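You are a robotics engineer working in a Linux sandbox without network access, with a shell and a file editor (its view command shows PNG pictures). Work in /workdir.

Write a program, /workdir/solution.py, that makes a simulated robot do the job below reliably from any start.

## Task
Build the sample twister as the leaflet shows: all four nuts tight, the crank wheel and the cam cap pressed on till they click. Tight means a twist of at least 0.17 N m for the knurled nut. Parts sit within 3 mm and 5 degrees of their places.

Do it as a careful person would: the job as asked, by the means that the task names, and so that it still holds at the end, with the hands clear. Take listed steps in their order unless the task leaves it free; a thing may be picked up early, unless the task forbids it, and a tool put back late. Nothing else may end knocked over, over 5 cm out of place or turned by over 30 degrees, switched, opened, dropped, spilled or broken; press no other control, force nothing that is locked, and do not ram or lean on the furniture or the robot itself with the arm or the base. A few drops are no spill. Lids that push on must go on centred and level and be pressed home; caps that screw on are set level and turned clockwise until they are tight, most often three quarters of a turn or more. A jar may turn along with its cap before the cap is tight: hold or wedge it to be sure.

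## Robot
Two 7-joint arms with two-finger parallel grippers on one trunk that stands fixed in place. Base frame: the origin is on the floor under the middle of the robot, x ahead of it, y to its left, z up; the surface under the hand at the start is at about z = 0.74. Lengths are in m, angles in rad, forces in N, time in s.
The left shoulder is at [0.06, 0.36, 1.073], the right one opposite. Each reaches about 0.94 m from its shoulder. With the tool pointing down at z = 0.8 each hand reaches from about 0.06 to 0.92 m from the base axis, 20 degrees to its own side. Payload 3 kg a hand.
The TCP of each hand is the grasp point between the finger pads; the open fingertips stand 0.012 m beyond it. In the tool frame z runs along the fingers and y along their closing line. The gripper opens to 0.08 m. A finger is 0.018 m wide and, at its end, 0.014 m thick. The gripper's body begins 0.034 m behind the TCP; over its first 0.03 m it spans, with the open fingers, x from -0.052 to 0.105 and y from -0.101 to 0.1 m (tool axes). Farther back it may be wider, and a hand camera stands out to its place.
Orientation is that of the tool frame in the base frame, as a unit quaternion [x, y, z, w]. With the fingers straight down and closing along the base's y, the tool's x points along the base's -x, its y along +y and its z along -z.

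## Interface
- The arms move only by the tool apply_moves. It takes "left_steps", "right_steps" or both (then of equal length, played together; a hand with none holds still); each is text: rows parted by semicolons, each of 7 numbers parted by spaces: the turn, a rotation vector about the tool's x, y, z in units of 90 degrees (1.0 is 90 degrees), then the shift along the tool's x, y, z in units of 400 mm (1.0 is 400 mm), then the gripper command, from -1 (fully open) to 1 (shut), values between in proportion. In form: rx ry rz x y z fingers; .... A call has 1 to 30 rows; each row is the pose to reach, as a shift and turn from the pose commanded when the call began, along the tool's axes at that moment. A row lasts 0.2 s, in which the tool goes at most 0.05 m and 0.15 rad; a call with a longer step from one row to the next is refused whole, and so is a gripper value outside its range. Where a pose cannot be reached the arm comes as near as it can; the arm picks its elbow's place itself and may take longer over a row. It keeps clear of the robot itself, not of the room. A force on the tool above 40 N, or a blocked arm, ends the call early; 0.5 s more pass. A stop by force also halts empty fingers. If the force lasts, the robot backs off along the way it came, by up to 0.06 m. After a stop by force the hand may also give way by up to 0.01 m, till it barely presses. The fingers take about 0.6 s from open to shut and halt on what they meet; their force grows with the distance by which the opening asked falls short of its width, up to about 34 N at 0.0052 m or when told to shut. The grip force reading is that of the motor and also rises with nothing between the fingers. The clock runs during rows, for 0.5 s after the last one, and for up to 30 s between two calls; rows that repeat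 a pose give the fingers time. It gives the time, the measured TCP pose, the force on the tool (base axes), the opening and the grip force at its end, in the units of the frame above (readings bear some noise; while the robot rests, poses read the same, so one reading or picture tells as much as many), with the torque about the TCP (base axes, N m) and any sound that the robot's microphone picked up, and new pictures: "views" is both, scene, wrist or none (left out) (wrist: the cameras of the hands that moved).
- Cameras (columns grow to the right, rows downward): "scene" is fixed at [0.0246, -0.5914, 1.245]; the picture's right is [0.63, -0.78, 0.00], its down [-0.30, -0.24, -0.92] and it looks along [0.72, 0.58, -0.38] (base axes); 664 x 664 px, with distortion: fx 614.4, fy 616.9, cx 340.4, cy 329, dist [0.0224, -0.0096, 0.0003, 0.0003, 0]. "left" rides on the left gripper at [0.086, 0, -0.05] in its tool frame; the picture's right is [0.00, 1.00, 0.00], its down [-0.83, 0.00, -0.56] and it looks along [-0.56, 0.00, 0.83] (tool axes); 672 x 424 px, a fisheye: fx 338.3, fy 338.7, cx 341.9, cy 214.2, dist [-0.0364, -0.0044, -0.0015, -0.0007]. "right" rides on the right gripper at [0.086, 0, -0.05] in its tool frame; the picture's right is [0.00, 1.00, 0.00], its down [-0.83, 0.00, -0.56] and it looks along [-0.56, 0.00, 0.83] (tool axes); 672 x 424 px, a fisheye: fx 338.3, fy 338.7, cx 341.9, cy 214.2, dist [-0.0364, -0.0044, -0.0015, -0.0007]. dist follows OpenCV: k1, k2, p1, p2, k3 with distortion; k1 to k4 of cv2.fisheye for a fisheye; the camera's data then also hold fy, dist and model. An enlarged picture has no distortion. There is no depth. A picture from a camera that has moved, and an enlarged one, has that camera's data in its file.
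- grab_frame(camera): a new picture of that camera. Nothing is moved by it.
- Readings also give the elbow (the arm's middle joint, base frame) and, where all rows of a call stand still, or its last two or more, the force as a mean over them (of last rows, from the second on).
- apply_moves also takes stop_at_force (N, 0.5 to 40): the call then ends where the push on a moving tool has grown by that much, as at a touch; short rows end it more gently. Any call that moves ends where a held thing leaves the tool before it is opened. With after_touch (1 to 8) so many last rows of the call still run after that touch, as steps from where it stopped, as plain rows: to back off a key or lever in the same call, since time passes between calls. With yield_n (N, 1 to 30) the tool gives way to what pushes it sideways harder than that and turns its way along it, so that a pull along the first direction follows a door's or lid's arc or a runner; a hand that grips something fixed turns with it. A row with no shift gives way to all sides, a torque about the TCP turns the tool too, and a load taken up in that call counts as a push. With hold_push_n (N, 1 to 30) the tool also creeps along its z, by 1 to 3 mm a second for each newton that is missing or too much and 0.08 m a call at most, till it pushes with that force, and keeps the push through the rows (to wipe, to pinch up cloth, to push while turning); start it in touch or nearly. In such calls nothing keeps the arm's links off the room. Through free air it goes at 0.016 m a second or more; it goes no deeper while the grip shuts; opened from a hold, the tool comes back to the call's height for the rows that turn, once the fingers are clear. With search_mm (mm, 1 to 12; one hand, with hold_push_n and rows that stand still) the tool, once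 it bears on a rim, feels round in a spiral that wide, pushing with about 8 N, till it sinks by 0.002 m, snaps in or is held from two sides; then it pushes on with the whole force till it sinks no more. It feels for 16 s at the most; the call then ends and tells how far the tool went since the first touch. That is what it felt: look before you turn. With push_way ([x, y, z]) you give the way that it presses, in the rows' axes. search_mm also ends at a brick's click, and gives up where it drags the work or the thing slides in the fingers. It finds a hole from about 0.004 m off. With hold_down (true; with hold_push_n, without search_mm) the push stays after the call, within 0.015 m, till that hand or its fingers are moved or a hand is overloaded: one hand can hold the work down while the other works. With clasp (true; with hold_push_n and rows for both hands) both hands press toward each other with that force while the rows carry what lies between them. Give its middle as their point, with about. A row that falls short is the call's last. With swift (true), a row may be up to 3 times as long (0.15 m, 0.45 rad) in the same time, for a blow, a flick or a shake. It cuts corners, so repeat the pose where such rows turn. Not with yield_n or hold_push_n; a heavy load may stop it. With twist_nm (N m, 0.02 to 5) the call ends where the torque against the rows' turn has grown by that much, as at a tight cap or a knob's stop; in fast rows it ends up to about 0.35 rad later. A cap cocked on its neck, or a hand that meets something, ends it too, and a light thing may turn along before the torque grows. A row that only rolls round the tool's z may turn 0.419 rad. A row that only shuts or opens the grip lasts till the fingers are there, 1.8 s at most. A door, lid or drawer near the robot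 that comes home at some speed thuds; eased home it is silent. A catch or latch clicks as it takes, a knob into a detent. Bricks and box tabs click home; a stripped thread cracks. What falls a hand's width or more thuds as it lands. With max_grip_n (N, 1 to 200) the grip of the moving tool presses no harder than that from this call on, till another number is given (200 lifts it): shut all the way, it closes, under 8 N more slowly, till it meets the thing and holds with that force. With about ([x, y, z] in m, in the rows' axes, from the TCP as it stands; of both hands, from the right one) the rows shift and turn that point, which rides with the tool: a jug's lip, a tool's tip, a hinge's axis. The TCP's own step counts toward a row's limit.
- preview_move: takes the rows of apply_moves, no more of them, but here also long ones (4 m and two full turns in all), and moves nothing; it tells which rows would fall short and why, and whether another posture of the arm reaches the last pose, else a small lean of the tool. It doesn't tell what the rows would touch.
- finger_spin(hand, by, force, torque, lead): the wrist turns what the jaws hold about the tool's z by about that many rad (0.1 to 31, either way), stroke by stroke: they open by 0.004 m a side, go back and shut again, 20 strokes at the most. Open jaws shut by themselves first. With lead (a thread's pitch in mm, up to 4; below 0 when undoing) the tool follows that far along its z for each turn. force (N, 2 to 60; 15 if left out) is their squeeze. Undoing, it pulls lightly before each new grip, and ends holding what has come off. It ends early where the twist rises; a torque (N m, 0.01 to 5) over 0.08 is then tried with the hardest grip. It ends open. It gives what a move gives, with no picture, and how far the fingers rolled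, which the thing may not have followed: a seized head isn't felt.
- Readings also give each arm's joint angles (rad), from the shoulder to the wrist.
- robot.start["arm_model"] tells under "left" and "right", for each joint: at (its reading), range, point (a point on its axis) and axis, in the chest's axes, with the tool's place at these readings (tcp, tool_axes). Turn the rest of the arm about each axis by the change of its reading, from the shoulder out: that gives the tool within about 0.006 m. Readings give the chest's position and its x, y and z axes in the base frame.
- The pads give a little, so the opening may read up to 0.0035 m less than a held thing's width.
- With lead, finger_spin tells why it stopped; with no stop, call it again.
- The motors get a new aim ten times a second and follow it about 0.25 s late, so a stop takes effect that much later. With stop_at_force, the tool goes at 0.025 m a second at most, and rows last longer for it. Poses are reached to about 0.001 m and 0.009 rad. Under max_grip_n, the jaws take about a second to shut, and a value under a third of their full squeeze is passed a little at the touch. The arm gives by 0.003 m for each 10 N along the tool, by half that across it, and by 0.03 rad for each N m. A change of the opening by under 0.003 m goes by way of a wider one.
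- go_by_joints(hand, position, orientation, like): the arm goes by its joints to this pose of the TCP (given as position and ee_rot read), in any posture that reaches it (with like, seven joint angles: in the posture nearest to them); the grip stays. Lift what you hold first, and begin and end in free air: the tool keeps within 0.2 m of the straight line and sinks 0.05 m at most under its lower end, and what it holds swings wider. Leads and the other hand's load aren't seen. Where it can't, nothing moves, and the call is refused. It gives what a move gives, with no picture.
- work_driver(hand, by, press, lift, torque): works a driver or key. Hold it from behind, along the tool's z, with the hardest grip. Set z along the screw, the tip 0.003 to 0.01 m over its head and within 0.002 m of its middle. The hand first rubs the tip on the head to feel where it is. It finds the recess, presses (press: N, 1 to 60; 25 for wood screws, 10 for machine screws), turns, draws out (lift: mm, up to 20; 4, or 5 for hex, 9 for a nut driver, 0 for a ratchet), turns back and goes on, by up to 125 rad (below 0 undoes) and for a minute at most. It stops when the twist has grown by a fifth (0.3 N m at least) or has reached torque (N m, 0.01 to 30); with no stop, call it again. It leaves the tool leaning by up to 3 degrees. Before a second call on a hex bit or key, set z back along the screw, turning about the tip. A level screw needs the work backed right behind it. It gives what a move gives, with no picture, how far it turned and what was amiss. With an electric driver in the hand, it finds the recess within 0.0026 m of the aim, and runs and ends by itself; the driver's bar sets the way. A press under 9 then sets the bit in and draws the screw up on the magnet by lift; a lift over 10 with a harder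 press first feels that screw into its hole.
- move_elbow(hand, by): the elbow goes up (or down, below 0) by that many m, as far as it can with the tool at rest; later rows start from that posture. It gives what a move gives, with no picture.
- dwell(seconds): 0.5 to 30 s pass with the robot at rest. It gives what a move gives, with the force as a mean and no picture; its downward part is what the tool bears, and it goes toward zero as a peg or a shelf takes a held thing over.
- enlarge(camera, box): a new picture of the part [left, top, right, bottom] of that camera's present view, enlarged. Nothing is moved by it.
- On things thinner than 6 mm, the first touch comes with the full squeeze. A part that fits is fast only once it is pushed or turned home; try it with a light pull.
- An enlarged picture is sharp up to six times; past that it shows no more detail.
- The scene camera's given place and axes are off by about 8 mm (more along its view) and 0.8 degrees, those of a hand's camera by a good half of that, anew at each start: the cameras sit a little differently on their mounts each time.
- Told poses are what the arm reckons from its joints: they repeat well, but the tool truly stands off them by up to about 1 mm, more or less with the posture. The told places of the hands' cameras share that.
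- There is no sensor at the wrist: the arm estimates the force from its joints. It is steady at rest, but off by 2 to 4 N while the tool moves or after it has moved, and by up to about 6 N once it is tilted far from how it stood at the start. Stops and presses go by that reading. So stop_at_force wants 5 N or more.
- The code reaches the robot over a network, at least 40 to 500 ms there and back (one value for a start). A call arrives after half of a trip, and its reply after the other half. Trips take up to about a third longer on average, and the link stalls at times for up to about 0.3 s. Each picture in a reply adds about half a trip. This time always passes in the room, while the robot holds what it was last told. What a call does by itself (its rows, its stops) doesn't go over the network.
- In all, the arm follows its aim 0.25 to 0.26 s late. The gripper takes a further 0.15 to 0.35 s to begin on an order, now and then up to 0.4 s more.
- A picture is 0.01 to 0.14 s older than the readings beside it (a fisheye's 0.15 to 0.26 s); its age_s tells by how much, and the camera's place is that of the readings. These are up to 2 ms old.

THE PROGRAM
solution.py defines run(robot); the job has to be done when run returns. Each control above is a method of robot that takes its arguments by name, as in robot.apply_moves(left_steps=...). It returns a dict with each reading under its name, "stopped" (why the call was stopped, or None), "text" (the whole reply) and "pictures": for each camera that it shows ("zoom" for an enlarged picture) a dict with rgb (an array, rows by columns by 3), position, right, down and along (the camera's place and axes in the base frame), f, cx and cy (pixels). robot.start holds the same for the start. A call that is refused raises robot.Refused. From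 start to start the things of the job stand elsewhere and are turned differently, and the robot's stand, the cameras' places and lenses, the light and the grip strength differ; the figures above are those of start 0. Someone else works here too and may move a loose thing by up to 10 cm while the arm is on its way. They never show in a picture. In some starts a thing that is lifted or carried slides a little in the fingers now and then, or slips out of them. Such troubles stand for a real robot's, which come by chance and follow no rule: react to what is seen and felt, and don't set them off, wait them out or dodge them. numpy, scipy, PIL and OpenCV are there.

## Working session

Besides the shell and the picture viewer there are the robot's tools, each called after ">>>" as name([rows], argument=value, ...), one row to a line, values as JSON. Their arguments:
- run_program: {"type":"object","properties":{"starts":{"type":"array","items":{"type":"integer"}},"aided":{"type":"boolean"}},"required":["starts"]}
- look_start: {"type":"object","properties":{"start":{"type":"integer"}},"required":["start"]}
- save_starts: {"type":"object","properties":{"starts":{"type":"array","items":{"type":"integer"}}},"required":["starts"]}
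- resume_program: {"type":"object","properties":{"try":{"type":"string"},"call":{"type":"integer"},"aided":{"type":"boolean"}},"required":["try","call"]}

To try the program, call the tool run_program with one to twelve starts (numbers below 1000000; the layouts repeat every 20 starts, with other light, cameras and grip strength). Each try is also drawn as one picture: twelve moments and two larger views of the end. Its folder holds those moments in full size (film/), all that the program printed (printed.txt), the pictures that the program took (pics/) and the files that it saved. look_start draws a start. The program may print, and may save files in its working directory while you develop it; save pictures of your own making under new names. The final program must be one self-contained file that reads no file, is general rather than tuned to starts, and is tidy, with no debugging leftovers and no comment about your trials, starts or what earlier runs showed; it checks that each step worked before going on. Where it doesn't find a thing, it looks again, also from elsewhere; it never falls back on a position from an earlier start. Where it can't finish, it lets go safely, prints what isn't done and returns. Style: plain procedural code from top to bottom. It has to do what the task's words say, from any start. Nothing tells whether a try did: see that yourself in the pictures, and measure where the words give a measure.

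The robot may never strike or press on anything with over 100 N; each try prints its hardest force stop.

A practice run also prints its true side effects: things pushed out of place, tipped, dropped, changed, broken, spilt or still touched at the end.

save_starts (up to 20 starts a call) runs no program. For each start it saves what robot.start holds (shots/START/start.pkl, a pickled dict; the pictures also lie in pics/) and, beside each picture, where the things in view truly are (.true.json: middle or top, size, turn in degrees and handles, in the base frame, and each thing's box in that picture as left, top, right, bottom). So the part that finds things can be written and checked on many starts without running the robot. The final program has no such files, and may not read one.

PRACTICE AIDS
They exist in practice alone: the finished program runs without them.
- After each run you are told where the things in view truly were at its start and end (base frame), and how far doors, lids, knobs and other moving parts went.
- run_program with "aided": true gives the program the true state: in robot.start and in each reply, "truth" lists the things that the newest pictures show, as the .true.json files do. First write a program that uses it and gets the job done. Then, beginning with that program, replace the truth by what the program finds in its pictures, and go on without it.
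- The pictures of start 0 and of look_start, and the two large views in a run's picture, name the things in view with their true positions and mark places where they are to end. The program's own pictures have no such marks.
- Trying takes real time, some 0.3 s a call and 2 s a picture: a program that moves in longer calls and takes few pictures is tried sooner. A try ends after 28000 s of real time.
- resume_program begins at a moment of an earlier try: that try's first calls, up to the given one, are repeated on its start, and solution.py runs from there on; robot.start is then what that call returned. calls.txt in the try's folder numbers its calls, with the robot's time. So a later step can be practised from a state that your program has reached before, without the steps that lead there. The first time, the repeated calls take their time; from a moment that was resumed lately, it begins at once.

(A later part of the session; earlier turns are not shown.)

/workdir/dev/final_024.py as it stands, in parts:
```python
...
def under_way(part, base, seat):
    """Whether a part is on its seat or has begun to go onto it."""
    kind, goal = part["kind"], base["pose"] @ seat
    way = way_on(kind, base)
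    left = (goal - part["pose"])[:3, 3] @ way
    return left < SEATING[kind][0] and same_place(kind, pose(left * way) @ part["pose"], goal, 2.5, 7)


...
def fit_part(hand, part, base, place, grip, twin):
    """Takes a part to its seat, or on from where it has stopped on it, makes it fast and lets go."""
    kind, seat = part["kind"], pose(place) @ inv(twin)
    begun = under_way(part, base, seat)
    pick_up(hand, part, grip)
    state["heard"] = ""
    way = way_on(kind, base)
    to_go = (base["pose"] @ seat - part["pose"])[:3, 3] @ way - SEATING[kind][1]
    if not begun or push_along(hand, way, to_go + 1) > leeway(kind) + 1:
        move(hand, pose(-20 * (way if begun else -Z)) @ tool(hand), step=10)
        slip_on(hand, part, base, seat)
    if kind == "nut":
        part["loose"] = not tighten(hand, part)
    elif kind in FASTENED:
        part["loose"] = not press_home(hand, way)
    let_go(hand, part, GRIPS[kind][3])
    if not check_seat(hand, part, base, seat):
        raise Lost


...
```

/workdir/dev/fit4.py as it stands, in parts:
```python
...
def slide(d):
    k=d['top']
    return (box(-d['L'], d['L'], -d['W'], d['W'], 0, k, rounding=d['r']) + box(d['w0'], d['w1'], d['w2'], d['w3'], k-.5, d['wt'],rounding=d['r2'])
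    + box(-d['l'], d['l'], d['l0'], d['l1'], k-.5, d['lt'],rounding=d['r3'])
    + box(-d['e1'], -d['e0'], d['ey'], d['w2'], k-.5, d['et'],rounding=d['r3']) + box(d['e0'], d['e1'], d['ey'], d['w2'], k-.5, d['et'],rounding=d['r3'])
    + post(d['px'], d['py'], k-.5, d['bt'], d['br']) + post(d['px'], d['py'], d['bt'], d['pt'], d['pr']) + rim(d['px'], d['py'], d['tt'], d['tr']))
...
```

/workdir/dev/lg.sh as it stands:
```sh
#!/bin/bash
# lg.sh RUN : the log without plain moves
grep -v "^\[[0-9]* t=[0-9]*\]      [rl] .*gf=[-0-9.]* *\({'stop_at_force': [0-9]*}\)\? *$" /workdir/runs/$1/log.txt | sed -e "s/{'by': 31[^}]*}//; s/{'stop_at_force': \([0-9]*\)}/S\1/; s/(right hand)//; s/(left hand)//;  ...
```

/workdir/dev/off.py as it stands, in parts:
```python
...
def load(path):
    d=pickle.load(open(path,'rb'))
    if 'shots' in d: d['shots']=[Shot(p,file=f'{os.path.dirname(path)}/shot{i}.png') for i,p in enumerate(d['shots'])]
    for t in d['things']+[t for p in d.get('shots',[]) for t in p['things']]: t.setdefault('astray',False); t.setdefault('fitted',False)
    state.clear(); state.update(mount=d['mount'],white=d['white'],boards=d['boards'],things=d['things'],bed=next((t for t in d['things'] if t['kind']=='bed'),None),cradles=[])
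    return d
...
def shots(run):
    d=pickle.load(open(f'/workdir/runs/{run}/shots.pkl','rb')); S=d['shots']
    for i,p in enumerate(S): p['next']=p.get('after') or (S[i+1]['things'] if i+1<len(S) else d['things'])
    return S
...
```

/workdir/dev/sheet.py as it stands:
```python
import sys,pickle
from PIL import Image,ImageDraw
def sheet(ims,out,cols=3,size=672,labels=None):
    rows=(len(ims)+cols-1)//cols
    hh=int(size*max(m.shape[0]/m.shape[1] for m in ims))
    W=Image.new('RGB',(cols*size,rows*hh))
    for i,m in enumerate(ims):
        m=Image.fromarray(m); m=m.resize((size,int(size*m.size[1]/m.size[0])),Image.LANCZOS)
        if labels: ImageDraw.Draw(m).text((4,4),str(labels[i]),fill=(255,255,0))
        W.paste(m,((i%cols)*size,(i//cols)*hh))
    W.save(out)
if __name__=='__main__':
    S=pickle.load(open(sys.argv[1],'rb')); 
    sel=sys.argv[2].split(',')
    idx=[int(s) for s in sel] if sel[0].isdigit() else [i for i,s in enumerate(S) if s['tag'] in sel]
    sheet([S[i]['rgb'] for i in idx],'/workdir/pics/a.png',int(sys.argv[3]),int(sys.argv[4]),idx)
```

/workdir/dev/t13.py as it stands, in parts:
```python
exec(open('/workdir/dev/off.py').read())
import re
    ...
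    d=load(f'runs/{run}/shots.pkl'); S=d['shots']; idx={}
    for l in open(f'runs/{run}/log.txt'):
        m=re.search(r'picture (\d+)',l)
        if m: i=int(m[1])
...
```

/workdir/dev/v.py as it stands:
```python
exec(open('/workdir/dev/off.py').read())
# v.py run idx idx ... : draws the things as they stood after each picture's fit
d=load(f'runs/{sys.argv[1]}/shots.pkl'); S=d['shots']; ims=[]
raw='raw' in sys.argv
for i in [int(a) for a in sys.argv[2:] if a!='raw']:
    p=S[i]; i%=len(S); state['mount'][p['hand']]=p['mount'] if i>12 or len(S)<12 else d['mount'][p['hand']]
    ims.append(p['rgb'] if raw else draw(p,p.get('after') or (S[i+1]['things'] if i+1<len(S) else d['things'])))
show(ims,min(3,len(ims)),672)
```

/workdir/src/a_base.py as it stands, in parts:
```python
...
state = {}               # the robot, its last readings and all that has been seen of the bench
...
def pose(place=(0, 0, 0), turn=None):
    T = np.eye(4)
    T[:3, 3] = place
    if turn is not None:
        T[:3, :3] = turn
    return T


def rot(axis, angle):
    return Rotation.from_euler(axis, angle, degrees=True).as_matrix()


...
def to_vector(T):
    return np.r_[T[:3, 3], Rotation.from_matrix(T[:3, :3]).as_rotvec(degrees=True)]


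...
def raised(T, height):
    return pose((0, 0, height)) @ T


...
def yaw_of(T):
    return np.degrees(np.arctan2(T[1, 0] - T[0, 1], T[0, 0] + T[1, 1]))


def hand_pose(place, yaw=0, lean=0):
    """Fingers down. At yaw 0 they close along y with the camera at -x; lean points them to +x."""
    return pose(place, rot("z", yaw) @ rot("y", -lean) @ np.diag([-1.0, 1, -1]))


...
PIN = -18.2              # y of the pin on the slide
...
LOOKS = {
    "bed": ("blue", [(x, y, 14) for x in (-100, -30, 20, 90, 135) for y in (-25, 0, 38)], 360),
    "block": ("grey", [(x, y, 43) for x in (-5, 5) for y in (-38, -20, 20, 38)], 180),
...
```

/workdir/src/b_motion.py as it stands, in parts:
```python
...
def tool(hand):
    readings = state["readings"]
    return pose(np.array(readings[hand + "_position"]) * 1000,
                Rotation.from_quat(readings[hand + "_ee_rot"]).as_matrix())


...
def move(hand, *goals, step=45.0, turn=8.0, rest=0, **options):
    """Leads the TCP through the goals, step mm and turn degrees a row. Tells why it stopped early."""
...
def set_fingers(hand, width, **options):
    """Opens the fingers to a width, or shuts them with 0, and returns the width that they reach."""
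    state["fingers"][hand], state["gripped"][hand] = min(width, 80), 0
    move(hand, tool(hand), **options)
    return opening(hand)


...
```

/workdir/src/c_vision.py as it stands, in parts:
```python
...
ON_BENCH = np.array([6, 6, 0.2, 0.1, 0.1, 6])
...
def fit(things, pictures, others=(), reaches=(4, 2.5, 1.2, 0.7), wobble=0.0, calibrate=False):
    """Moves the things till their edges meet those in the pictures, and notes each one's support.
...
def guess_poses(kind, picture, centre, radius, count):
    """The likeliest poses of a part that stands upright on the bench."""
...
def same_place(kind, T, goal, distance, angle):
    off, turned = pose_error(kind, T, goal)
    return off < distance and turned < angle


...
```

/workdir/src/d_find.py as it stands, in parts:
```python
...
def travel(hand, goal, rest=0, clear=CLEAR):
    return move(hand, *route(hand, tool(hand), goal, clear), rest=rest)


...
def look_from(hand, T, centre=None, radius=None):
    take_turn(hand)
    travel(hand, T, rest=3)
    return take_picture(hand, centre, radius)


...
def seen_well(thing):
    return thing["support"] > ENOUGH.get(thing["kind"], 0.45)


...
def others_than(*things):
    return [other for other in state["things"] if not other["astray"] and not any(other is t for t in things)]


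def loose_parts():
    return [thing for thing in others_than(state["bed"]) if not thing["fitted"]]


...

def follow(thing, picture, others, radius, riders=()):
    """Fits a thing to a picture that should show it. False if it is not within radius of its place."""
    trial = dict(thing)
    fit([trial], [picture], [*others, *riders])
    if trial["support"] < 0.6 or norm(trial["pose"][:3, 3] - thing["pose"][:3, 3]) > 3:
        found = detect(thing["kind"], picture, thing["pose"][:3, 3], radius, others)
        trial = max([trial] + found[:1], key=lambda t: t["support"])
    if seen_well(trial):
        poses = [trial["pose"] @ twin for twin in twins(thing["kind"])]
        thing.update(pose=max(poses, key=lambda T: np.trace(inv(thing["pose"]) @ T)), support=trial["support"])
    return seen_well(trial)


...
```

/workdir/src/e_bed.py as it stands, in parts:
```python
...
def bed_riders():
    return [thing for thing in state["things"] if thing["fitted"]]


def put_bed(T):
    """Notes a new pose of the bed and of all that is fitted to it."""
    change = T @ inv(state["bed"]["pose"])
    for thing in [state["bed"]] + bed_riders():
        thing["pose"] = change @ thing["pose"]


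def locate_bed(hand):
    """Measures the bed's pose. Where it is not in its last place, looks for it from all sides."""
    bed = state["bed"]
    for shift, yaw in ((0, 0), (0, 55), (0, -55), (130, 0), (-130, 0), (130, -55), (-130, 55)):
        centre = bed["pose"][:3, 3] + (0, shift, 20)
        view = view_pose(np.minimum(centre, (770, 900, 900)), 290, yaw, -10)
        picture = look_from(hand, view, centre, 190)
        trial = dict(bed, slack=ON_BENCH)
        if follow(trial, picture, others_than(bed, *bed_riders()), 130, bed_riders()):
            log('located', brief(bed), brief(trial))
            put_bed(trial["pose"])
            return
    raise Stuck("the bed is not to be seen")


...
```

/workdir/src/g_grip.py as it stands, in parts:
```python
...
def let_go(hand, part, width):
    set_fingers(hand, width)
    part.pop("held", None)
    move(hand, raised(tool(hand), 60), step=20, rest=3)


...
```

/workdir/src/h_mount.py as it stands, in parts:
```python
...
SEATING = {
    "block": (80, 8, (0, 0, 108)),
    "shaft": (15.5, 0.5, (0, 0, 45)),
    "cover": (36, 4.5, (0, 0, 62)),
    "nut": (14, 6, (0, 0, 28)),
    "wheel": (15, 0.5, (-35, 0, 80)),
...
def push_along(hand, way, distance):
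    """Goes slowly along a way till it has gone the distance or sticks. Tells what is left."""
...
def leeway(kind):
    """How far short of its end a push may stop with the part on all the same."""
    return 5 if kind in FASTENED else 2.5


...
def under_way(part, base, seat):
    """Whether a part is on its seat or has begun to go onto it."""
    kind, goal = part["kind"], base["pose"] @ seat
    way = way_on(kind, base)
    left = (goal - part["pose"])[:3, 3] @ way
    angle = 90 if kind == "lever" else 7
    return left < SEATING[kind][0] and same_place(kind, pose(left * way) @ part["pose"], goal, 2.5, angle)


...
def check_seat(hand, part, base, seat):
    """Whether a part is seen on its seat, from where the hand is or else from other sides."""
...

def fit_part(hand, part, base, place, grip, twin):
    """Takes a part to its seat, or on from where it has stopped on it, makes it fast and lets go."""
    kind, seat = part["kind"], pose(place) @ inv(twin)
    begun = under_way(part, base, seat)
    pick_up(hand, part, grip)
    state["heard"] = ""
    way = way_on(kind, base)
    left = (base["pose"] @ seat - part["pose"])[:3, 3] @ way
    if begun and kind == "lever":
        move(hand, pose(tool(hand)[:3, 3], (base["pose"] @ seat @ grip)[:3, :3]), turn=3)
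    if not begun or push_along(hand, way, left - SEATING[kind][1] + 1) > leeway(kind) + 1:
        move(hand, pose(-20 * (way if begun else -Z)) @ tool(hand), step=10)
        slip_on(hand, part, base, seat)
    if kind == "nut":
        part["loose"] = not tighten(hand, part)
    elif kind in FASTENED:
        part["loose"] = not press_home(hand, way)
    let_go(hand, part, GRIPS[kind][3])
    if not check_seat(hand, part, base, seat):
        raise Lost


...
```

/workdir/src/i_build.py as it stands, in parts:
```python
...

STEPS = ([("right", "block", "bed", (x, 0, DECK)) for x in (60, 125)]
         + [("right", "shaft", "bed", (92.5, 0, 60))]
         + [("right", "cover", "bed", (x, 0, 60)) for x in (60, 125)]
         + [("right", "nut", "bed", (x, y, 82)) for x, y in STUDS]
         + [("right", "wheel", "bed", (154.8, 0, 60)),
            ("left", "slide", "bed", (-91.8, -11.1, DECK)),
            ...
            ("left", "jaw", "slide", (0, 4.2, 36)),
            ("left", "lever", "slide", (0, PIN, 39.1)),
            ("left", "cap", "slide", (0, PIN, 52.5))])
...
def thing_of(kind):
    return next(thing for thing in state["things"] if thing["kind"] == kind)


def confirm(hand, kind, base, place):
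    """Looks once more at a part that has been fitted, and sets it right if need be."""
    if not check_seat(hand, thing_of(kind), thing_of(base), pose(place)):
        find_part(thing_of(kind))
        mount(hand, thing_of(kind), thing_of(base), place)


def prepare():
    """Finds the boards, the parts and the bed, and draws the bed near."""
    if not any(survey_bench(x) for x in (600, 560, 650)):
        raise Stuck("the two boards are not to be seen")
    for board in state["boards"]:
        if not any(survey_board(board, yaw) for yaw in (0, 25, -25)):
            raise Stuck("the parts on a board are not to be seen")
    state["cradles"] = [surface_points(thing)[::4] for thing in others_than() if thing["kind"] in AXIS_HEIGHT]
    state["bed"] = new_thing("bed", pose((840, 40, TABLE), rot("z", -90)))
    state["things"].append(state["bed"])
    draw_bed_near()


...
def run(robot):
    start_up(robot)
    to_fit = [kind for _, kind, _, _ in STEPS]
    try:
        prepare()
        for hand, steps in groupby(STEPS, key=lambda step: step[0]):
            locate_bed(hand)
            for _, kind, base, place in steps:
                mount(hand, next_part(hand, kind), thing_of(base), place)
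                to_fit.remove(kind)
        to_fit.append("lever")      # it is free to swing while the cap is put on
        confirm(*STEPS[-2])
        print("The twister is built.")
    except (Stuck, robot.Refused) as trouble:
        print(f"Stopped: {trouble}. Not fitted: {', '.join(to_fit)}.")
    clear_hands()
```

>>> run_program(starts=[130,132,140,152], aided=true)

```text
start 130: the program ran to its end; ended at 476 s after 277 calls; force stops 1, the hardest at 40 N; side effects: none; picture: runs/026_start130/film.png
truly, at the start (base frame, m): twister bed middle [0.85, 0.029, 0.788], turned -77.0 degrees; bearing block middle [0.712, -0.195, 0.771], turned -88.0 degrees; bearing cover middle [0.819, -0.191, 0.76], turned -88.0 degrees; bearing block middle [0.714, -0.25, 0.771], turned -88.0 degrees; bearing cover middle [0.821, -0.246, 0.76], turned -88.0 degrees; twister shaft middle [0.625, -0.273, 0.764], turned 2.0 degrees; tailstock slide middle [0.661, 0.299, 0.781], turned -91.0 degrees; tailstock spring middle [0.654, 0.424, 0.759], turned 179.0 degrees; brass jaw middle [0.751, 0.297, 0.757], turned -91.0 degrees; cam lever middle [0.788, 0.411, 0.756], turned -91.0 degrees; knurled nut middle [0.842, -0.31, 0.757], turned -88.0 degrees; knurled nut middle [0.79, -0.312, 0.757], turned -88.0 degrees; knurled nut middle [0.844, -0.37, 0.757], turned -88.0 degrees; knurled nut middle [0.727, -0.315, 0.757], turned -88.0 degrees; red crank wheel middle [0.748, -0.392, 0.778], turned -178.0 degrees; black cam cap middle [0.826, 0.295, 0.757], turned -91.0 degrees
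truly, at the end (base frame, m): twister bed middle [0.664, 0.029, 0.788], turned -103.0 degrees; bearing block middle [0.651, -0.03, 0.778], turned -103.0 degrees; bearing cover middle [0.651, -0.03, 0.811], turned -103.0 degrees; bearing block middle [0.636, -0.093, 0.778], turned -103.0 degrees; bearing cover middle [0.636, -0.093, 0.811], turned -103.0 degrees; twister shaft middle [0.645, -0.053, 0.8], turned -13.0 degrees; tailstock slide middle [0.661, 0.299, 0.781], turned -91.0 degrees; tailstock spring middle [0.654, 0.424, 0.759], turned 179.0 degrees; brass jaw middle [0.751, 0.297, 0.757], turned -91.0 degrees; cam lever middle [0.788, 0.411, 0.756], turned -91.0 degrees; knurled nut middle [0.666, -0.1, 0.836], turned -128.0 degrees; knurled nut middle [0.621, -0.023, 0.836], turned -119.0 degrees; knurled nut middle [0.607, -0.087, 0.836], turned -126.0 degrees; knurled nut middle [0.68, -0.036, 0.836], turned -72.0 degrees; red crank wheel middle [0.624, -0.143, 0.8], turned 167.0 degrees; black cam cap middle [0.826, 0.295, 0.757], turned -91.0 degrees
Stopped: the bed is not to be seen. Not fitted: slide, spring, jaw, lever, cap.
423 s 199 MB

start 132: the program ran to its end; ended at 941 s after 551 calls; force stops 0; side effects: none; picture: runs/026_start132/film.png
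truly, at the start (base frame, m): twister bed middle [0.818, 0.041, 0.788], turned -79.0 degrees; bearing block middle [0.711, -0.175, 0.771], turned -90.0 degrees; bearing cover middle [0.818, -0.174, 0.76], turned -90.0 degrees; bearing block middle [0.712, -0.23, 0.771], turned -90.0 degrees; bearing cover middle [0.819, -0.229, 0.76], turned -90.0 degrees; twister shaft middle [0.622, -0.25, 0.764], turned 0.0 degrees; tailstock slide middle [0.654, 0.289, 0.781], turned -88.0 degrees; tailstock spring middle [0.642, 0.414, 0.759], turned -178.0 degrees; brass jaw middle [0.744, 0.292, 0.757], turned -88.0 degrees; cam lever middle [0.776, 0.408, 0.756], turned -88.0 degrees; knurled nut middle [0.837, -0.294, 0.757], turned -90.0 degrees; knurled nut middle [0.785, -0.294, 0.757], turned -90.0 degrees; knurled nut middle [0.838, -0.354, 0.757], turned -90.0 degrees; knurled nut middle [0.722, -0.295, 0.757], turned -90.0 degrees; red crank wheel middle [0.741, -0.372, 0.778], turned -180.0 degrees; black cam cap middle [0.819, 0.294, 0.757], turned -88.0 degrees
truly, at the end (base frame, m): twister bed middle [0.654, 0.034, 0.788], turned -99.0 degrees; bearing block middle [0.645, -0.025, 0.778], turned -99.0 degrees; bearing cover middle [0.645, -0.025, 0.811], turned -99.0 degrees; bearing block middle [0.635, -0.089, 0.778], turned -99.0 degrees; bearing cover middle [0.635, -0.089, 0.811], turned -99.0 degrees; twister shaft middle [0.641, -0.049, 0.8], turned -9.0 degrees; tailstock slide middle [0.657, 0.127, 0.788], turned -99.0 degrees; tailstock spring middle [0.659, 0.07, 0.766], turned -10.0 degrees; brass jaw middle [0.662, 0.126, 0.8], turned -100.0 degrees; cam lever middle [0.614, 0.134, 0.802], turned -100.0 degrees; knurled nut middle [0.664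, -0.094, 0.836], turned -122.0 degrees; knurled nut middle [0.615, -0.02, 0.836], turned -122.0 degrees; knurled nut middle [0.605, -0.085, 0.836], turned -125.0 degrees; knurled nut middle [0.674, -0.03, 0.836], turned -70.0 degrees; red crank wheel middle [0.627, -0.14, 0.8], turned -9.0 degrees; black cam cap middle [0.639, 0.13, 0.819], turned -68.0 degrees
The twister is built.
914 s 225 MB

start 140: the program ran to its end; ended at 2276 s after 1045 calls; force stops 0; side effects: tw cam on the floor; tw cap on the floor; picture: runs/026_start140/film.png
truly, at the start (base frame, m): twister bed middle [0.826, 0.053, 0.788], turned -104.0 degrees; bearing block middle [0.721, -0.187, 0.771], turned -90.0 degrees; bearing cover middle [0.828, -0.187, 0.76], turned -90.0 degrees; bearing block middle [0.721, -0.242, 0.771], turned -90.0 degrees; bearing cover middle [0.828, -0.242, 0.76], turned -90.0 degrees; twister shaft middle [0.631, -0.262, 0.764], turned 0.0 degrees; tailstock slide middle [0.656, 0.31, 0.781], turned -90.0 degrees; tailstock spring middle [0.647, 0.435, 0.759], turned 180.0 degrees; brass jaw middle [0.746, 0.31, 0.757], turned -90.0 degrees; cam lever middle [0.781, 0.425, 0.756], turned -90.0 degrees; knurled nut middle [0.846, -0.307, 0.757], turned -90.0 degrees; knurled nut middle [0.794, -0.307, 0.757], turned -90.0 degrees; knurled nut middle [0.846, -0.367, 0.757], turned -90.0 degrees; knurled nut middle [0.731, -0.307, 0.757], turned -90.0 degrees; red crank wheel middle [0.749, -0.385, 0.778], turned 180.0 degrees; black cam cap middle [0.821, 0.31, 0.757], turned -90.0 degrees
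truly, at the end (base frame, m): twister bed middle [0.647, 0.039, 0.788], turned -93.0 degrees; bearing block middle [0.645, -0.02, 0.778], turned -93.0 degrees; bearing cover middle [0.645, -0.02, 0.811], turned -93.0 degrees; bearing block middle [0.642, -0.086, 0.778], turned -92.0 degrees; bearing cover middle [0.642, -0.085, 0.811], turned -92.0 degrees; twister shaft middle [0.643, -0.044, 0.799], turned -3.0 degrees; tailstock slide middle [0.632, 0.133, 0.795], turned -93.0 degrees; tailstock spring middle [0.649, 0.075, 0.766], turned 178.0 degrees; brass jaw middle [0.64, 0.133, 0.804], turned -93.0 degrees; cam lever middle [0.466, -0.012, 0.007], turned -125.0 degrees; knurled nut middle [0.671, -0.087, 0.836], turned -117.0 degrees; knurled nut middle [0.614, -0.019, 0.836], turned -115.0 degrees; knurled nut middle [0.611, -0.084, 0.836], turned -116.0 degrees; knurled nut middle [0.674, -0.022, 0.836], turned -161.0 degrees; red crank wheel middle [0.639, -0.137, 0.799], turned -3.0 degrees; black cam cap middle [0.155, -0.165, 0.009], turned -78.0 degrees
Stopped: a lever is not to be found. Not fitted: lever.
2284 s 245 MB

start 152: the program ran to its end; ended at 925 s after 463 calls; force stops 0; side effects: none; picture: runs/026_start152/film.png
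truly, at the start (base frame, m): twister bed middle [0.818, 0.041, 0.788], turned -79.0 degrees; bearing block middle [0.711, -0.175, 0.771], turned -90.0 degrees; bearing cover middle [0.818, -0.174, 0.76], turned -90.0 degrees; bearing block middle [0.712, -0.23, 0.771], turned -90.0 degrees; bearing cover middle [0.819, -0.229, 0.76], turned -90.0 degrees; twister shaft middle [0.622, -0.251, 0.764], turned 0.0 degrees; tailstock slide middle [0.654, 0.289, 0.781], turned -88.0 degrees; tailstock spring middle [0.642, 0.414, 0.759], turned -179.0 degrees; brass jaw middle [0.744, 0.291, 0.757], turned -88.0 degrees; cam lever middle [0.776, 0.407, 0.756], turned -88.0 degrees; knurled nut middle [0.837, -0.294, 0.757], turned -90.0 degrees; knurled nut middle [0.785, -0.294, 0.757], turned -90.0 degrees; knurled nut middle [0.838, -0.354, 0.757], turned -90.0 degrees; knurled nut middle [0.722, -0.295, 0.757], turned -90.0 degrees; red crank wheel middle [0.741, -0.373, 0.778], turned -180.0 degrees; black cam cap middle [0.819, 0.293, 0.757], turned -88.0 degrees
truly, at the end (base frame, m): twister bed middle [0.655, 0.038, 0.788], turned -100.0 degrees; bearing block middle [0.645, -0.021, 0.778], turned -100.0 degrees; bearing cover middle [0.645, -0.021, 0.811], turned 80.0 degrees; bearing block middle [0.633, -0.085, 0.778], turned -100.0 degrees; bearing cover middle [0.633, -0.085, 0.811], turned -100.0 degrees; twister shaft middle [0.64, -0.044, 0.8], turned -10.0 degrees; tailstock slide middle [0.659, 0.13, 0.788], turned -100.0 degrees; tailstock spring middle [0.662, 0.073, 0.766], turned 170.0 degrees; brass jaw middle [0.664, 0.129, 0.8], turned -101.0 degrees; cam lever middle [0.616, 0.137, 0.802], turned -100.0 degrees; knurled nut middle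 [0.662, -0.09, 0.836], turned -122.0 degrees; knurled nut middle [0.615, -0.016, 0.836], turned -123.0 degrees; knurled nut middle [0.603, -0.08, 0.836], turned -124.0 degrees; knurled nut middle [0.674, -0.026, 0.836], turned -77.0 degrees; red crank wheel middle [0.623, -0.135, 0.8], turned -8.0 degrees; black cam cap middle [0.641, 0.133, 0.818], turned -84.0 degrees
The twister is built.
806 s 245 MB
```

```bash
cd /workdir; grep -h located runs/026_*/log.txt | sed 's/.*bed(/(/' | tr '\n' ' ' | cut -c1-1500; echo; dev/lg.sh 026_start140 190 | awk '/===== lever/{f=1} f' | grep -v picture | head -50
```

```text
(849.7,29.9,741.2,-76.7|0.77) (773.9,32.3,741.0,-55.9|0.73) (718.3,40.9,741.7,-78.8|0.72) (662.9,28.9,741.3,-102.9|0.69) (662.7,28.9,741.5,-102.8|0.70) (663.8,28.7,741.1,-102.3|0.54) (817.9,41.4,740.4,-78.9|0.65) (704.0,20.9,741.7,-121.3|0.68) (654.4,34.0,740.6,-98.8|0.59) (653.5,33.9,741.5,-99.1|0.68) (654.5,34.4,740.8,-98.9|0.53) (655.4,34.6,740.2,-98.4|0.50) (654.3,34.2,740.4,-98.8|0.55) (654.8,33.6,740.0,-98.8|0.67) (824.9,53.2,741.1,-103.7|0.68) (715.1,55.0,741.4,-62.1|0.71) (647.4,40.3,740.8,-92.8|0.71) (647.3,40.2,741.2,-92.9|0.71) (646.7,39.4,741.0,-92.2|0.53) (649.0,39.0,740.8,-93.4|0.48) (649.1,40.4,740.5,-91.9|0.64) (646.6,39.6,742.0,-93.0|0.59) (646.6,39.6,742.0,-93.0|0.62) (646.7,39.6,742.0,-93.1|0.68) (646.4,39.8,742.1,-93.0|0.68) (646.5,39.5,742.3,-93.0|0.63) (646.6,39.3,742.5,-93.0|0.62) (646.7,39.7,742.5,-93.0|0.58) (646.7,39.7,742.6,-93.0|0.67) (646.7,39.4,742.5,-93.1|0.64) (646.6,39.2,742.4,-93.1|0.65) (646.7,39.4,742.3,-93.1|0.65) (646.8,39.7,742.4,-93.1|0.57) (646.9,39.4,742.3,-93.1|0.66) (646.7,39.3,742.4,-93.1|0.58) (646.7,39.6,742.3,-93.1|0.54) (646.8,39.2,742.4,-93.1|0.62) (646.7,39.6,742.3,-93.1|0.54) (646.9,39.4,742.1,-93.1|0.62) (646.6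,39.6,742.2,-93.1|0.65) (646.4,39.5,742.2,-93.1|0.65) (646.5,39.3,742.0,-93.1|0.63) (646.9,39.6,741.9,-93.1|0.53) (646.7,39.6,741.9,-93.1|0.60) (646.7,39.5,741.9,-93.1|0.65) (646.9,39.5,742.0,-93.0|0.55) (646.7,39.4,741.9,-93.1|0.58) (646.9,39.3,741.9,-93.1|0.63) (646.8,39.5,742.0,-93.1|0.56) (646.7,39.2,741.9,-93.1|0

[333 t=650] ===== lever
[336 t=655] close lever(806.0,424.0,749.1,-89.8|0.82)
[341 t=666] TRUTH lever(597, 137, 844) y-101 t1
[342 t=666] sight lever(621.7,131.6,838.2,-101.3|0.88) slide(639.6,131.4,757.1,-93.6|0.67) slid [ 0.82 -0.48 0.24 -0.71 -2.21 7.95] base [ 0.2 -0.01 0.8 -0.03 0. -0.17]
[343 t=670] TRUTH lever(596, 135, 844) y-94 t0
[344 t=670] sight lever(621.0,132.1,838.0,-93.7|0.89) slide(639.1,131.3,757.3,-93.6|0.75) slid [ 0.07 0.01 -0.06 -0.1 0.03 0.06] base [ 0.1 -0.54 0.23 0.03 -0.01 -0.01]
[349 t=680] left -0.1 off aim [-0.29 0.02 0.11 0.18 -0.03 0.07]
[349 t=680] DROP lever turned -24.678736055144903
[353 t=688] TRUTH lever(598, 123, 802) y-69 t0; wheel(639, -137, 800) y0 t90
[354 t=688] check lever(621.4,131.3,795.9,-69.1|0.79) slide(639.7,130.2,757.1,-93.0|0.69) [-0.08 -0.03 -0.29 0.28 0.46 23.99]
[356 t=693] check lever(621.2,131.2,795.6,-68.9|0.82) slide(639.2,130.4,756.9,-93.2|0.79) [ 0.2 0.28 -0.41 -0.07 -0.44 24.27]
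[358 t=697] check lever(621.6,131.5,795.3,-69.0|0.86) slide(639.8,130.3,756.8,-92.9|0.63) [-0.3 0.12 -0.49 0.29 0.88 23.94]
[360 t=703] check lever(621.4,131.0,795.5,-68.9|0.67) slide(639.0,131.1,757.2,-92.7|0.73) [ 0.9 0.59 -0.87 0.24 -0.76 23.88]
[360 t=703] LOST lever
[372 t=726] inspect lever [593.73 119.85 801.54] ('lever(621.2,131.6,795.6,-68.9|0.85)', 0.85, array([-0., -0., 1.]))
[372 t=726] turn left 14.0 pick [ 0.09 0.04 -0.99 583.77 117.13 804.69] place [ -0. 0. -1. 807.89 192.32 754.71] [0. 0. 1.]
[383 t=755] TRUTH lever(815, 180, 747) y-150 t0
[388 t=763] inspect lever [815. 180. 747.] ('lever(827.5,158.0,740.1,-150.0|0.86)', 0.95, array([ 0., -0., 1.]))
[391 t=775] close lever(827.0,157.7,739.9,-150.0|0.76)
[397 t=786] sight lever(620.0,131.4,838.3,-94.1|0.89) slide(638.8,130.3,757.4,-93.5|0.68) slid [ 0.93 -0.74 0. -0.38 -0.33 0.34] base [ 0.97 -0.25 0.1 0. -0.01 0.09]
[402 t=796] left -0.5 off aim [-0.2 0.07 0.46 -0.02 0.09 -0.18]
[405 t=801] TRUTH lever(596, 134, 802) y-94 t0
[406 t=801] check lever(620.7,131.4,795.8,-93.3|0.81) slide(639.0,130.3,757.1,-93.4|0.72) [ 0.05 -0.03 -0.35 -0.1 -0.36 0.15]
[406 t=801] ===== cap
[409 t=808] close cap(821.0,309.0,749.1,0.0|0.84)
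[414 t=818] TRUTH cap(620, 131, 846) y-74 t0
[415 t=818] sight cap(620.3,130.7,838.7,11.4|0.77) slide(639.0,130.3,756.9,-93.5|0.65) slid [-0. -0.44 1.66 -0.12 0.01 -0. ] base [-0. 0.19 -0.45 0.01 -0.06 0.05]
[421 t=827] left 1.5 off aim [-0.49 0.1 -1.52 -0.07 -0.13 0.1 ]
[422 t=829] l [621.5 131.9 827.9] yaw=-3.4 F=[-0.8, 2.2, 2.1] w=16.5 gf=38.2 S12 {'heard': 'snap'} row 8 : chg
[425 t=834] TRUTH cap(622, 133, 818) y-74 t0
[426 t=834] check cap(622.0,131.9,809.6,11.5|0.74) slide(639.0,130.9,757.0,-93.3|0.78) [ 1.15 -0.34 0.07 -0.32 -0.48 -0.11]
[429 t=838] close lever(620.7,132.0,795.6,-93.1|0.84)
[432 t=844] DROP lever turned 22.186839074112928
[436 t=851] TRUTH lever(599, 143, 802) y-115 t0
[437 t=851] check lever(621.6,131.5,795.6,-114.3|0.80) slide(639.1,130.9,756.9,-92.8|0.73) [ 0.28 0.79 -0.39 -0.13 -0.77 -21.43]
[439 t=856] check lever(622.1,131.9,795.6,-114.4|0.72) slide(639.5,130.6,757.1,-93.2|0.78) [ -0.26 0.82 -0.64 -0.32 0.29 -21.13]
[441 t=860] check lever(622.1,132.1,795.8,-114.3|0.83) slide(640.2,130.7,756.6,-92.8|0.65) [ -0.6 0.13 0.09 0.05 0.9 -21.49]
[443 t=866] check lever(622.4,131.7,795.0,-114.1|0.79) slide(639.4,131.3,757.1,-92.9|0.69) [ 0.46 1.29 -1.2 0.29 -0.31 -21.25]
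[455 t=888] inspect lever [592.34 147.89 798.8 ] ('lever(622.0,131.9,809.9,-117.7|0.88)', 0.87, array([ 0.05, 0. , -1. ]))
[455 t=888] ===== lever
[455 t=888] turn left 14.0 pick [ 0.12 -0. -0.99 585.44 148.58 804.81] place [ -0. 0. -1. 807.89 192.32 754.71] [ 0. 0. -1.]
[461 t=904] l [585.7 147.9 823.1] yaw=-24.3 F=[-0.9, 0.8, -4.0] w=12.6 gf=38.2 {'heard': 'pop'} 
[466 t=916] TRUTH slide(638, 132, 794) y-91 t13; jaw(645, 132, 804) y-91 t13; cap(832, 154, 762) y-110 t0
[471 t=923] inspect lever [815. 180. 747.] ('lever(828.6,157.7,740.0,-150.0|0.75)', 0.76, array([-0., -0., 1.]))
[474 t=936] close lever(827.9,157.2,740.1,-150.0|0.73)
[479 t=946] TRUTH cap(626, 133, 859) y-55 t0
[480 t=946] sight lever(620.1,131.4,838.0,-93.8|0.78) slide(642.8,132.8,757.2,-93.6|0.30) slid [ 0.42 -0.45 -0.48 -0.24 -0.18 0.28] base [-2.65 3.69 0.3 -0.01 0.02 -0.19]
[482 t=955] TRUTH lever(534, 330, 1050) y-91 t1; cap(565, 331, 1065) y-51 t1
[483 t=955] located bed(645.8,38.7,741.8,-93.2|0.00) bed(646.6,39.6,742.0,-93.0|0.59)
[486 t=965] sight lever(619.6,132.4,838.2,-93.3|0.76) slide(642.7,132.5,757.5,-93.5|0.34) slid [-0.11 -0.12 0.03 0.04 0.11 -0.01] base [-1.5 3.08 0.24 -0.01 0.03 -0.17]
```

```bash
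cd /workdir && dev/lg.sh 026_start130 150 | sed -n '12,32p';  dev/lg.sh 026_start130 190 | tail -22
```

```text
[28 t=50] picture 11 right
[31 t=61] picture 12 left
[31 t=61] located bed(840.0,40.0,740.0,-90.0|0.00) bed(849.7,29.9,741.2,-76.7|0.77)
[36 t=80] l [687.7 80. 774.6] yaw=-56.2 F=[0.7, 0.1, -3.0] w=8.0 gf=23.5 row 21 : passed its limit at 40 N (the readings are from af
[39 t=85] TRUTH bed(774, 32, 788) y-56 t0
[40 t=85] picture 13 left
[40 t=85] located bed(761.7,44.8,741.2,-58.6|0.00) bed(773.9,32.3,741.0,-55.9|0.73)
[46 t=106] r [691.5 -77.8 815.4] yaw=-2.1 F=[-0.6, -0.8, 1.3] w=0.0 gf=16.9 row 23 : the held thing left the tool; the commanded pose 
[49 t=110] TRUTH bed(719, 40, 788) y-79 t0
[50 t=110] picture 14 right
[50 t=110] located bed(726.3,45.4,741.0,-91.3|0.00) bed(718.3,40.9,741.7,-78.8|0.72)
[59 t=133] TRUTH bed(664, 29, 788) y-103 t0
[60 t=133] picture 15 right
[60 t=133] located bed(673.3,23.8,741.7,-108.5|0.00) bed(662.9,28.9,741.3,-102.9|0.69)
[62 t=139] picture 16 right
[62 t=139] located bed(662.9,28.9,741.3,-102.9|0.00) bed(662.7,28.9,741.5,-102.8|0.70)
[62 t=139] ===== block
[65 t=144] picture 17 right
[65 t=144] close block(711.5,-194.5,749.7,91.7|0.91)
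[70 t=152] TRUTH block(649, -29, 886) y-103 t1
[71 t=152] picture 18 right
[241 t=401] TRUTH nut(607, -87, 836) y-126 t0
[242 t=401] picture 46 right
[242 t=401] check nut(606.0,-86.4,829.4,-43.1|0.71) bed(662.7,28.6,741.9,-103.0|0.80) [ 0.53 0.44 -0.52 -0.15 0.51 -0.09]
[242 t=401] ===== wheel
[245 t=407] picture 47 right
[245 t=407] close wheel(745.9,-371.1,778.9,-88.3|0.76)
[249 t=413] DROP bed estimate
[250 t=416] TRUTH wheel(632, -113, 880) y179 t89
[251 t=416] picture 48 right
[251 t=416] sight wheel(636.4,-92.6,881.2,-104.8|0.78) bed(668.3,25.0,741.6,-105.1|0.65) slid [ 0.26 0.75 -0.36 0.11 0.46 -0.17] base [-2.43 -0.63 -0.12 0.01 0.01 0.08]
[256 t=424] left -0.5 off aim [-0.46 0.24 0.09 -0.06 0.1 0.04]
[257 t=426] r [ 627.4 -128.7 805.9] yaw=75.5 F=[0.0, -1.5, -2.1] w=57.2 gf=23.1 S12 {'heard': 'snap'} row 8 : chg
[260 t=430] TRUTH wheel(624, -143, 800) y167 t90
[261 t=430] picture 49 right
[261 t=430] check wheel(628.3,-123.5,800.6,-103.7|0.73) bed(668.0,25.1,741.0,-104.9|0.43) [-1.28 0.01 0.29 -0.35 -0.67 1.21]
[264 t=436] picture 50 left
[266 t=442] picture 51 left
[268 t=449] picture 52 left
[270 t=455] picture 53 left
[272 t=461] picture 54 left
[274 t=466] picture 55 left
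[276 t=471] picture 56 left
```

```bash
cd /workdir && python3 - <<'E'
def sub(f,a,b):
    p='src/'+f; s=open(p).read(); assert s.count(a)==1,(f,a,s.count(a)); open(p,'w').write(s.replace(a,b))
sub('h_mount.py','''    angle = 90 if kind == "lever" else 7
''','')
sub('h_mount.py','goal, 2.5, angle)','goal, 2.5, 7)')
sub('h_mount.py','''    left = (base["pose"] @ seat - part["pose"])[:3, 3] @ way
    if begun and kind == "lever":
        move(hand, pose(tool(hand)[:3, 3], (base["pose"] @ seat @ grip)[:3, :3]), turn=3)
    if not begun or push_along(hand, way, left - SEATING[kind][1] + 1) > leeway(kind) + 1:
''','''    to_go = (base["pose"] @ seat - part["pose"])[:3, 3] @ way - SEATING[kind][1]
    if not begun or push_along(hand, way, to_go + 1) > leeway(kind) + 1:
''')
sub('h_mount.py','''    if not check_seat(hand, part, base, seat):
        raise Lost
''','''    if not (straighten(hand, part, base, place) if kind == "lever" else check_seat(hand, part, base, seat)):
        raise Lost
''')
sub('h_mount.py','''def fit_part(''','''def straighten(hand, lever, slide, place):
    """Swings the lever round its pin till it is seen to point the right way. False if it is off the pin."""
    goal = slide["pose"] @ pose(place)
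    for _ in range(4):
        if check_seat(hand, lever, slide, pose(place)):
            return True
        if not same_place("lever", lever["pose"], goal, 3, 95):
            break
        arc = [goal @ pose(turn=rot("z", yaw)) @ hand_pose((0, -48, 12), 90)
               for yaw in np.linspace(yaw_of(inv(goal) @ lever["pose"]), 0, 10)]
        set_fingers(hand, 30)
        travel(hand, raised(arc[0], 40))
        if not move(hand, arc[0], step=5, stop_at_force=8):
            set_fingers(hand, 12)
            move(hand, *arc[1:], stop_at_force=10)
        let_go(hand, lever, 30)
    return False


def fit_part(''')
s=open('src/i_build.py').read()
i,j=s.index('def confirm('),s.index('def prepare(')
s=s[:i]+s[j:]
s=s.replace('''        to_fit.append("lever")      # it is free to swing while the cap is put on
        confirm(*STEPS[-2])
        print("The twister is built.")
''','''        if straighten("left", thing_of("lever"), thing_of("slide"), LEVER_SEAT):
            print("The twister is built.")
        else:
            print("All parts are fitted, but the lever does not point the right way.")
''').replace('("left", "lever", "slide", (0, PIN, 39.1))','("left", "lever", "slide", LEVER_SEAT)').replace('STEPS = (','LEVER_SEAT = (0, PIN, 39.1)\nSTEPS = (')
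open('src/i_build.py','w').write(s)
E
python3 dev/v.py 026_start130 50 51 52
```

```text
(no output)
```

View /workdir/pics/a.png

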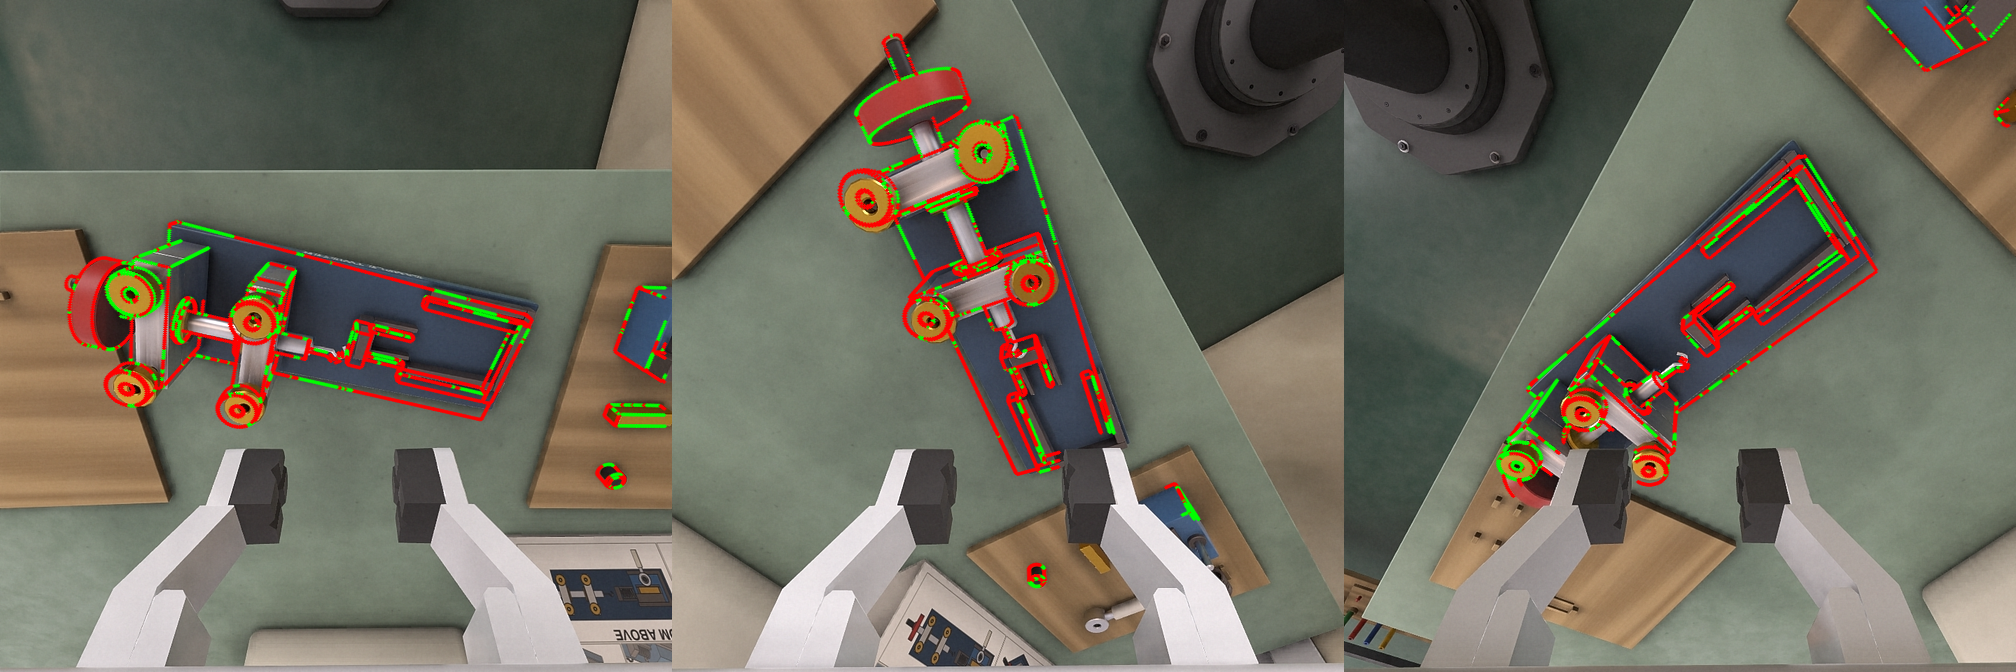

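```bash
cd /workdir && python3 - <<'E'
def sub(f,a,b):
    p='src/'+f; s=open(p).read(); assert s.count(a)==1,(f,a,s.count(a)); open(p,'w').write(s.replace(a,b))
sub('d_find.py','def follow(thing, picture, others, radius, riders=()):','def follow(thing, picture, others, radius):')
sub('d_find.py','fit([trial], [picture], [*others, *riders])','fit([trial], [picture], others)')
sub('e_bed.py','''def locate_bed(hand):''','''def measure_bed(picture):
    """The best fit of the bed to a picture, in its last place or near it, with its parts in the way."""
    bed, trials = state["bed"], []
    for T in [bed["pose"]] + guess_poses("bed", picture, bed["pose"][:3, 3], 130, 6):
        riders = [dict(rider, pose=T @ inv(bed["pose"]) @ rider["pose"]) for rider in bed_riders()]
        trials.append(dict(bed, pose=T, slack=ON_BENCH))
        fit(trials[-1:], [picture], loose_parts() + riders)
    return max(trials, key=lambda trial: trial["support"])


def locate_bed(hand):''')
sub('e_bed.py','''        picture = look_from(hand, view, centre, 190)
        trial = dict(bed, slack=ON_BENCH)
        if follow(trial, picture, others_than(bed, *bed_riders()), 130, bed_riders()):
''','''        trial = measure_bed(look_from(hand, view, centre, 190))
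        if seen_well(trial):
''')
sub('a_base.py','''[(x, y, 14) for x in (-100, -30, 20, 90, 135) for y in (-25, 0, 38)], 360),''','''[(x, y, 14) for x in (-100, -30, 15) for y in (-25, 38)]
            + [(x, -47, 14) for x in (-30, 15, 60, 95, 135)] + [(95, 25, 14), (140, 38, 14)], 360),''')
E
cat > dev/t14.py <<'E'
exec(open('/workdir/dev/off.py').read())
import re
log=lambda *a:None
rng=np.random.default_rng(0)
def test(run,idxs):
    d=load(f'runs/{run}/shots.pkl'); S=d['shots']; out=[]
    for i in idxs:
        p=S[i]; state['things']=th=[dict(t) for t in p['things'] if 'held' not in t]; state['bed']=bed=[t for t in th if t['kind']=='bed'][0]
        ref=measure_bed(p); put_bed(pose(np.r_[rng.uniform(-70,70,2),0])@ref['pose']@pose(turn=rot('z',rng.uniform(-20,20))))
        t0=time.time(); r=measure_bed(p); e=to_vector(inv(ref['pose'])@r['pose'])
        out.append(f"{len(bed_riders())}:{ref['support']:.2f}/{r['support']:.2f} e{norm(e[:2]):.0f},{e[5]:.0f}"); p['cache'].clear(); del p['rgb']
    print(run,' | '.join(out),round(time.time()-t0),'s',flush=True)
test('026_start130',[12,13,14,50,51,52,53,54])
for run in ('026_start132','026_start140','026_start152'):
    idx=[]
    for l in open(f'runs/{run}/log.txt'):
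        m=re.search(r'picture (\d+)',l)
        if m: i=int(m[1])
        if '] located' in l: idx.append(i)
    test(run,idx[:8])
for run in sorted(glob.glob('runs/023_*')): test(run[5:],[12,13])
E
python3 dev/t14.py
```

```text
026_start130 0:0.77/0.77 e0,0 | 0:0.73/0.73 e0,0 | 0:0.72/0.72 e0,0 | 10:0.60/0.59 e0,0 | 10:0.66/0.71 e0,-0 | 10:0.66/0.66 e0,0 | 10:0.55/0.55 e0,-0 | 10:0.69/0.76 e1,-1 2 s
026_start132 0:0.65/0.65 e0,0 | 0:0.67/0.68 e0,0 | 0:0.60/0.59 e0,0 | 0:0.68/0.68 e0,0 | 4:0.62/0.62 e0,0 | 9:0.65/0.65 e0,0 | 10:0.55/0.53 e0,-0 | 10:0.66/0.14 e68,5 1 s
026_start140 0:0.68/0.68 e0,0 | 0:0.71/0.70 e0,-0 | 0:0.71/0.71 e0,0 | 0:0.71/0.71 e0,-0 | 3:0.67/0.67 e0,0 | 10:0.62/0.60 e0,0 | 10:0.68/0.62 e0,0 | 14:0.63/0.61 e1,-0 2 s
026_start152 0:0.71/0.71 e0,-0 | 0:0.66/0.66 e0,-0 | 0:0.63/0.63 e0,-0 | 0:0.67/0.67 e0,-0 | 3:0.65/0.65 e0,0 | 10:0.65/0.67 e0,0 2 s
023_start116 0:0.71/0.70 e0,0 | 0:0.72/0.72 e0,-0 3 s
023_start117 0:0.72/0.73 e0,-0 | 0:0.71/0.71 e0,0 3 s
023_start118 0:0.67/0.67 e0,0 | 0:0.73/0.71 e0,-0 3 s
023_start119 0:0.69/0.69 e0,-0 | 0:0.70/0.70 e0,-0 3 s
023_start121 0:0.67/0.67 e0,-0 | 0:0.70/0.70 e0,-0 3 s
023_start123 0:0.75/0.75 e0,0 | 0:0.73/0.73 e0,0 3 s
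023_start124 0:0.70/0.70 e0,-0 | 0:0.72/0.72 e0,0 3 s
023_start127 0:0.69/0.70 e0,0 | 0:0.67/0.67 e0,0 3 s
```

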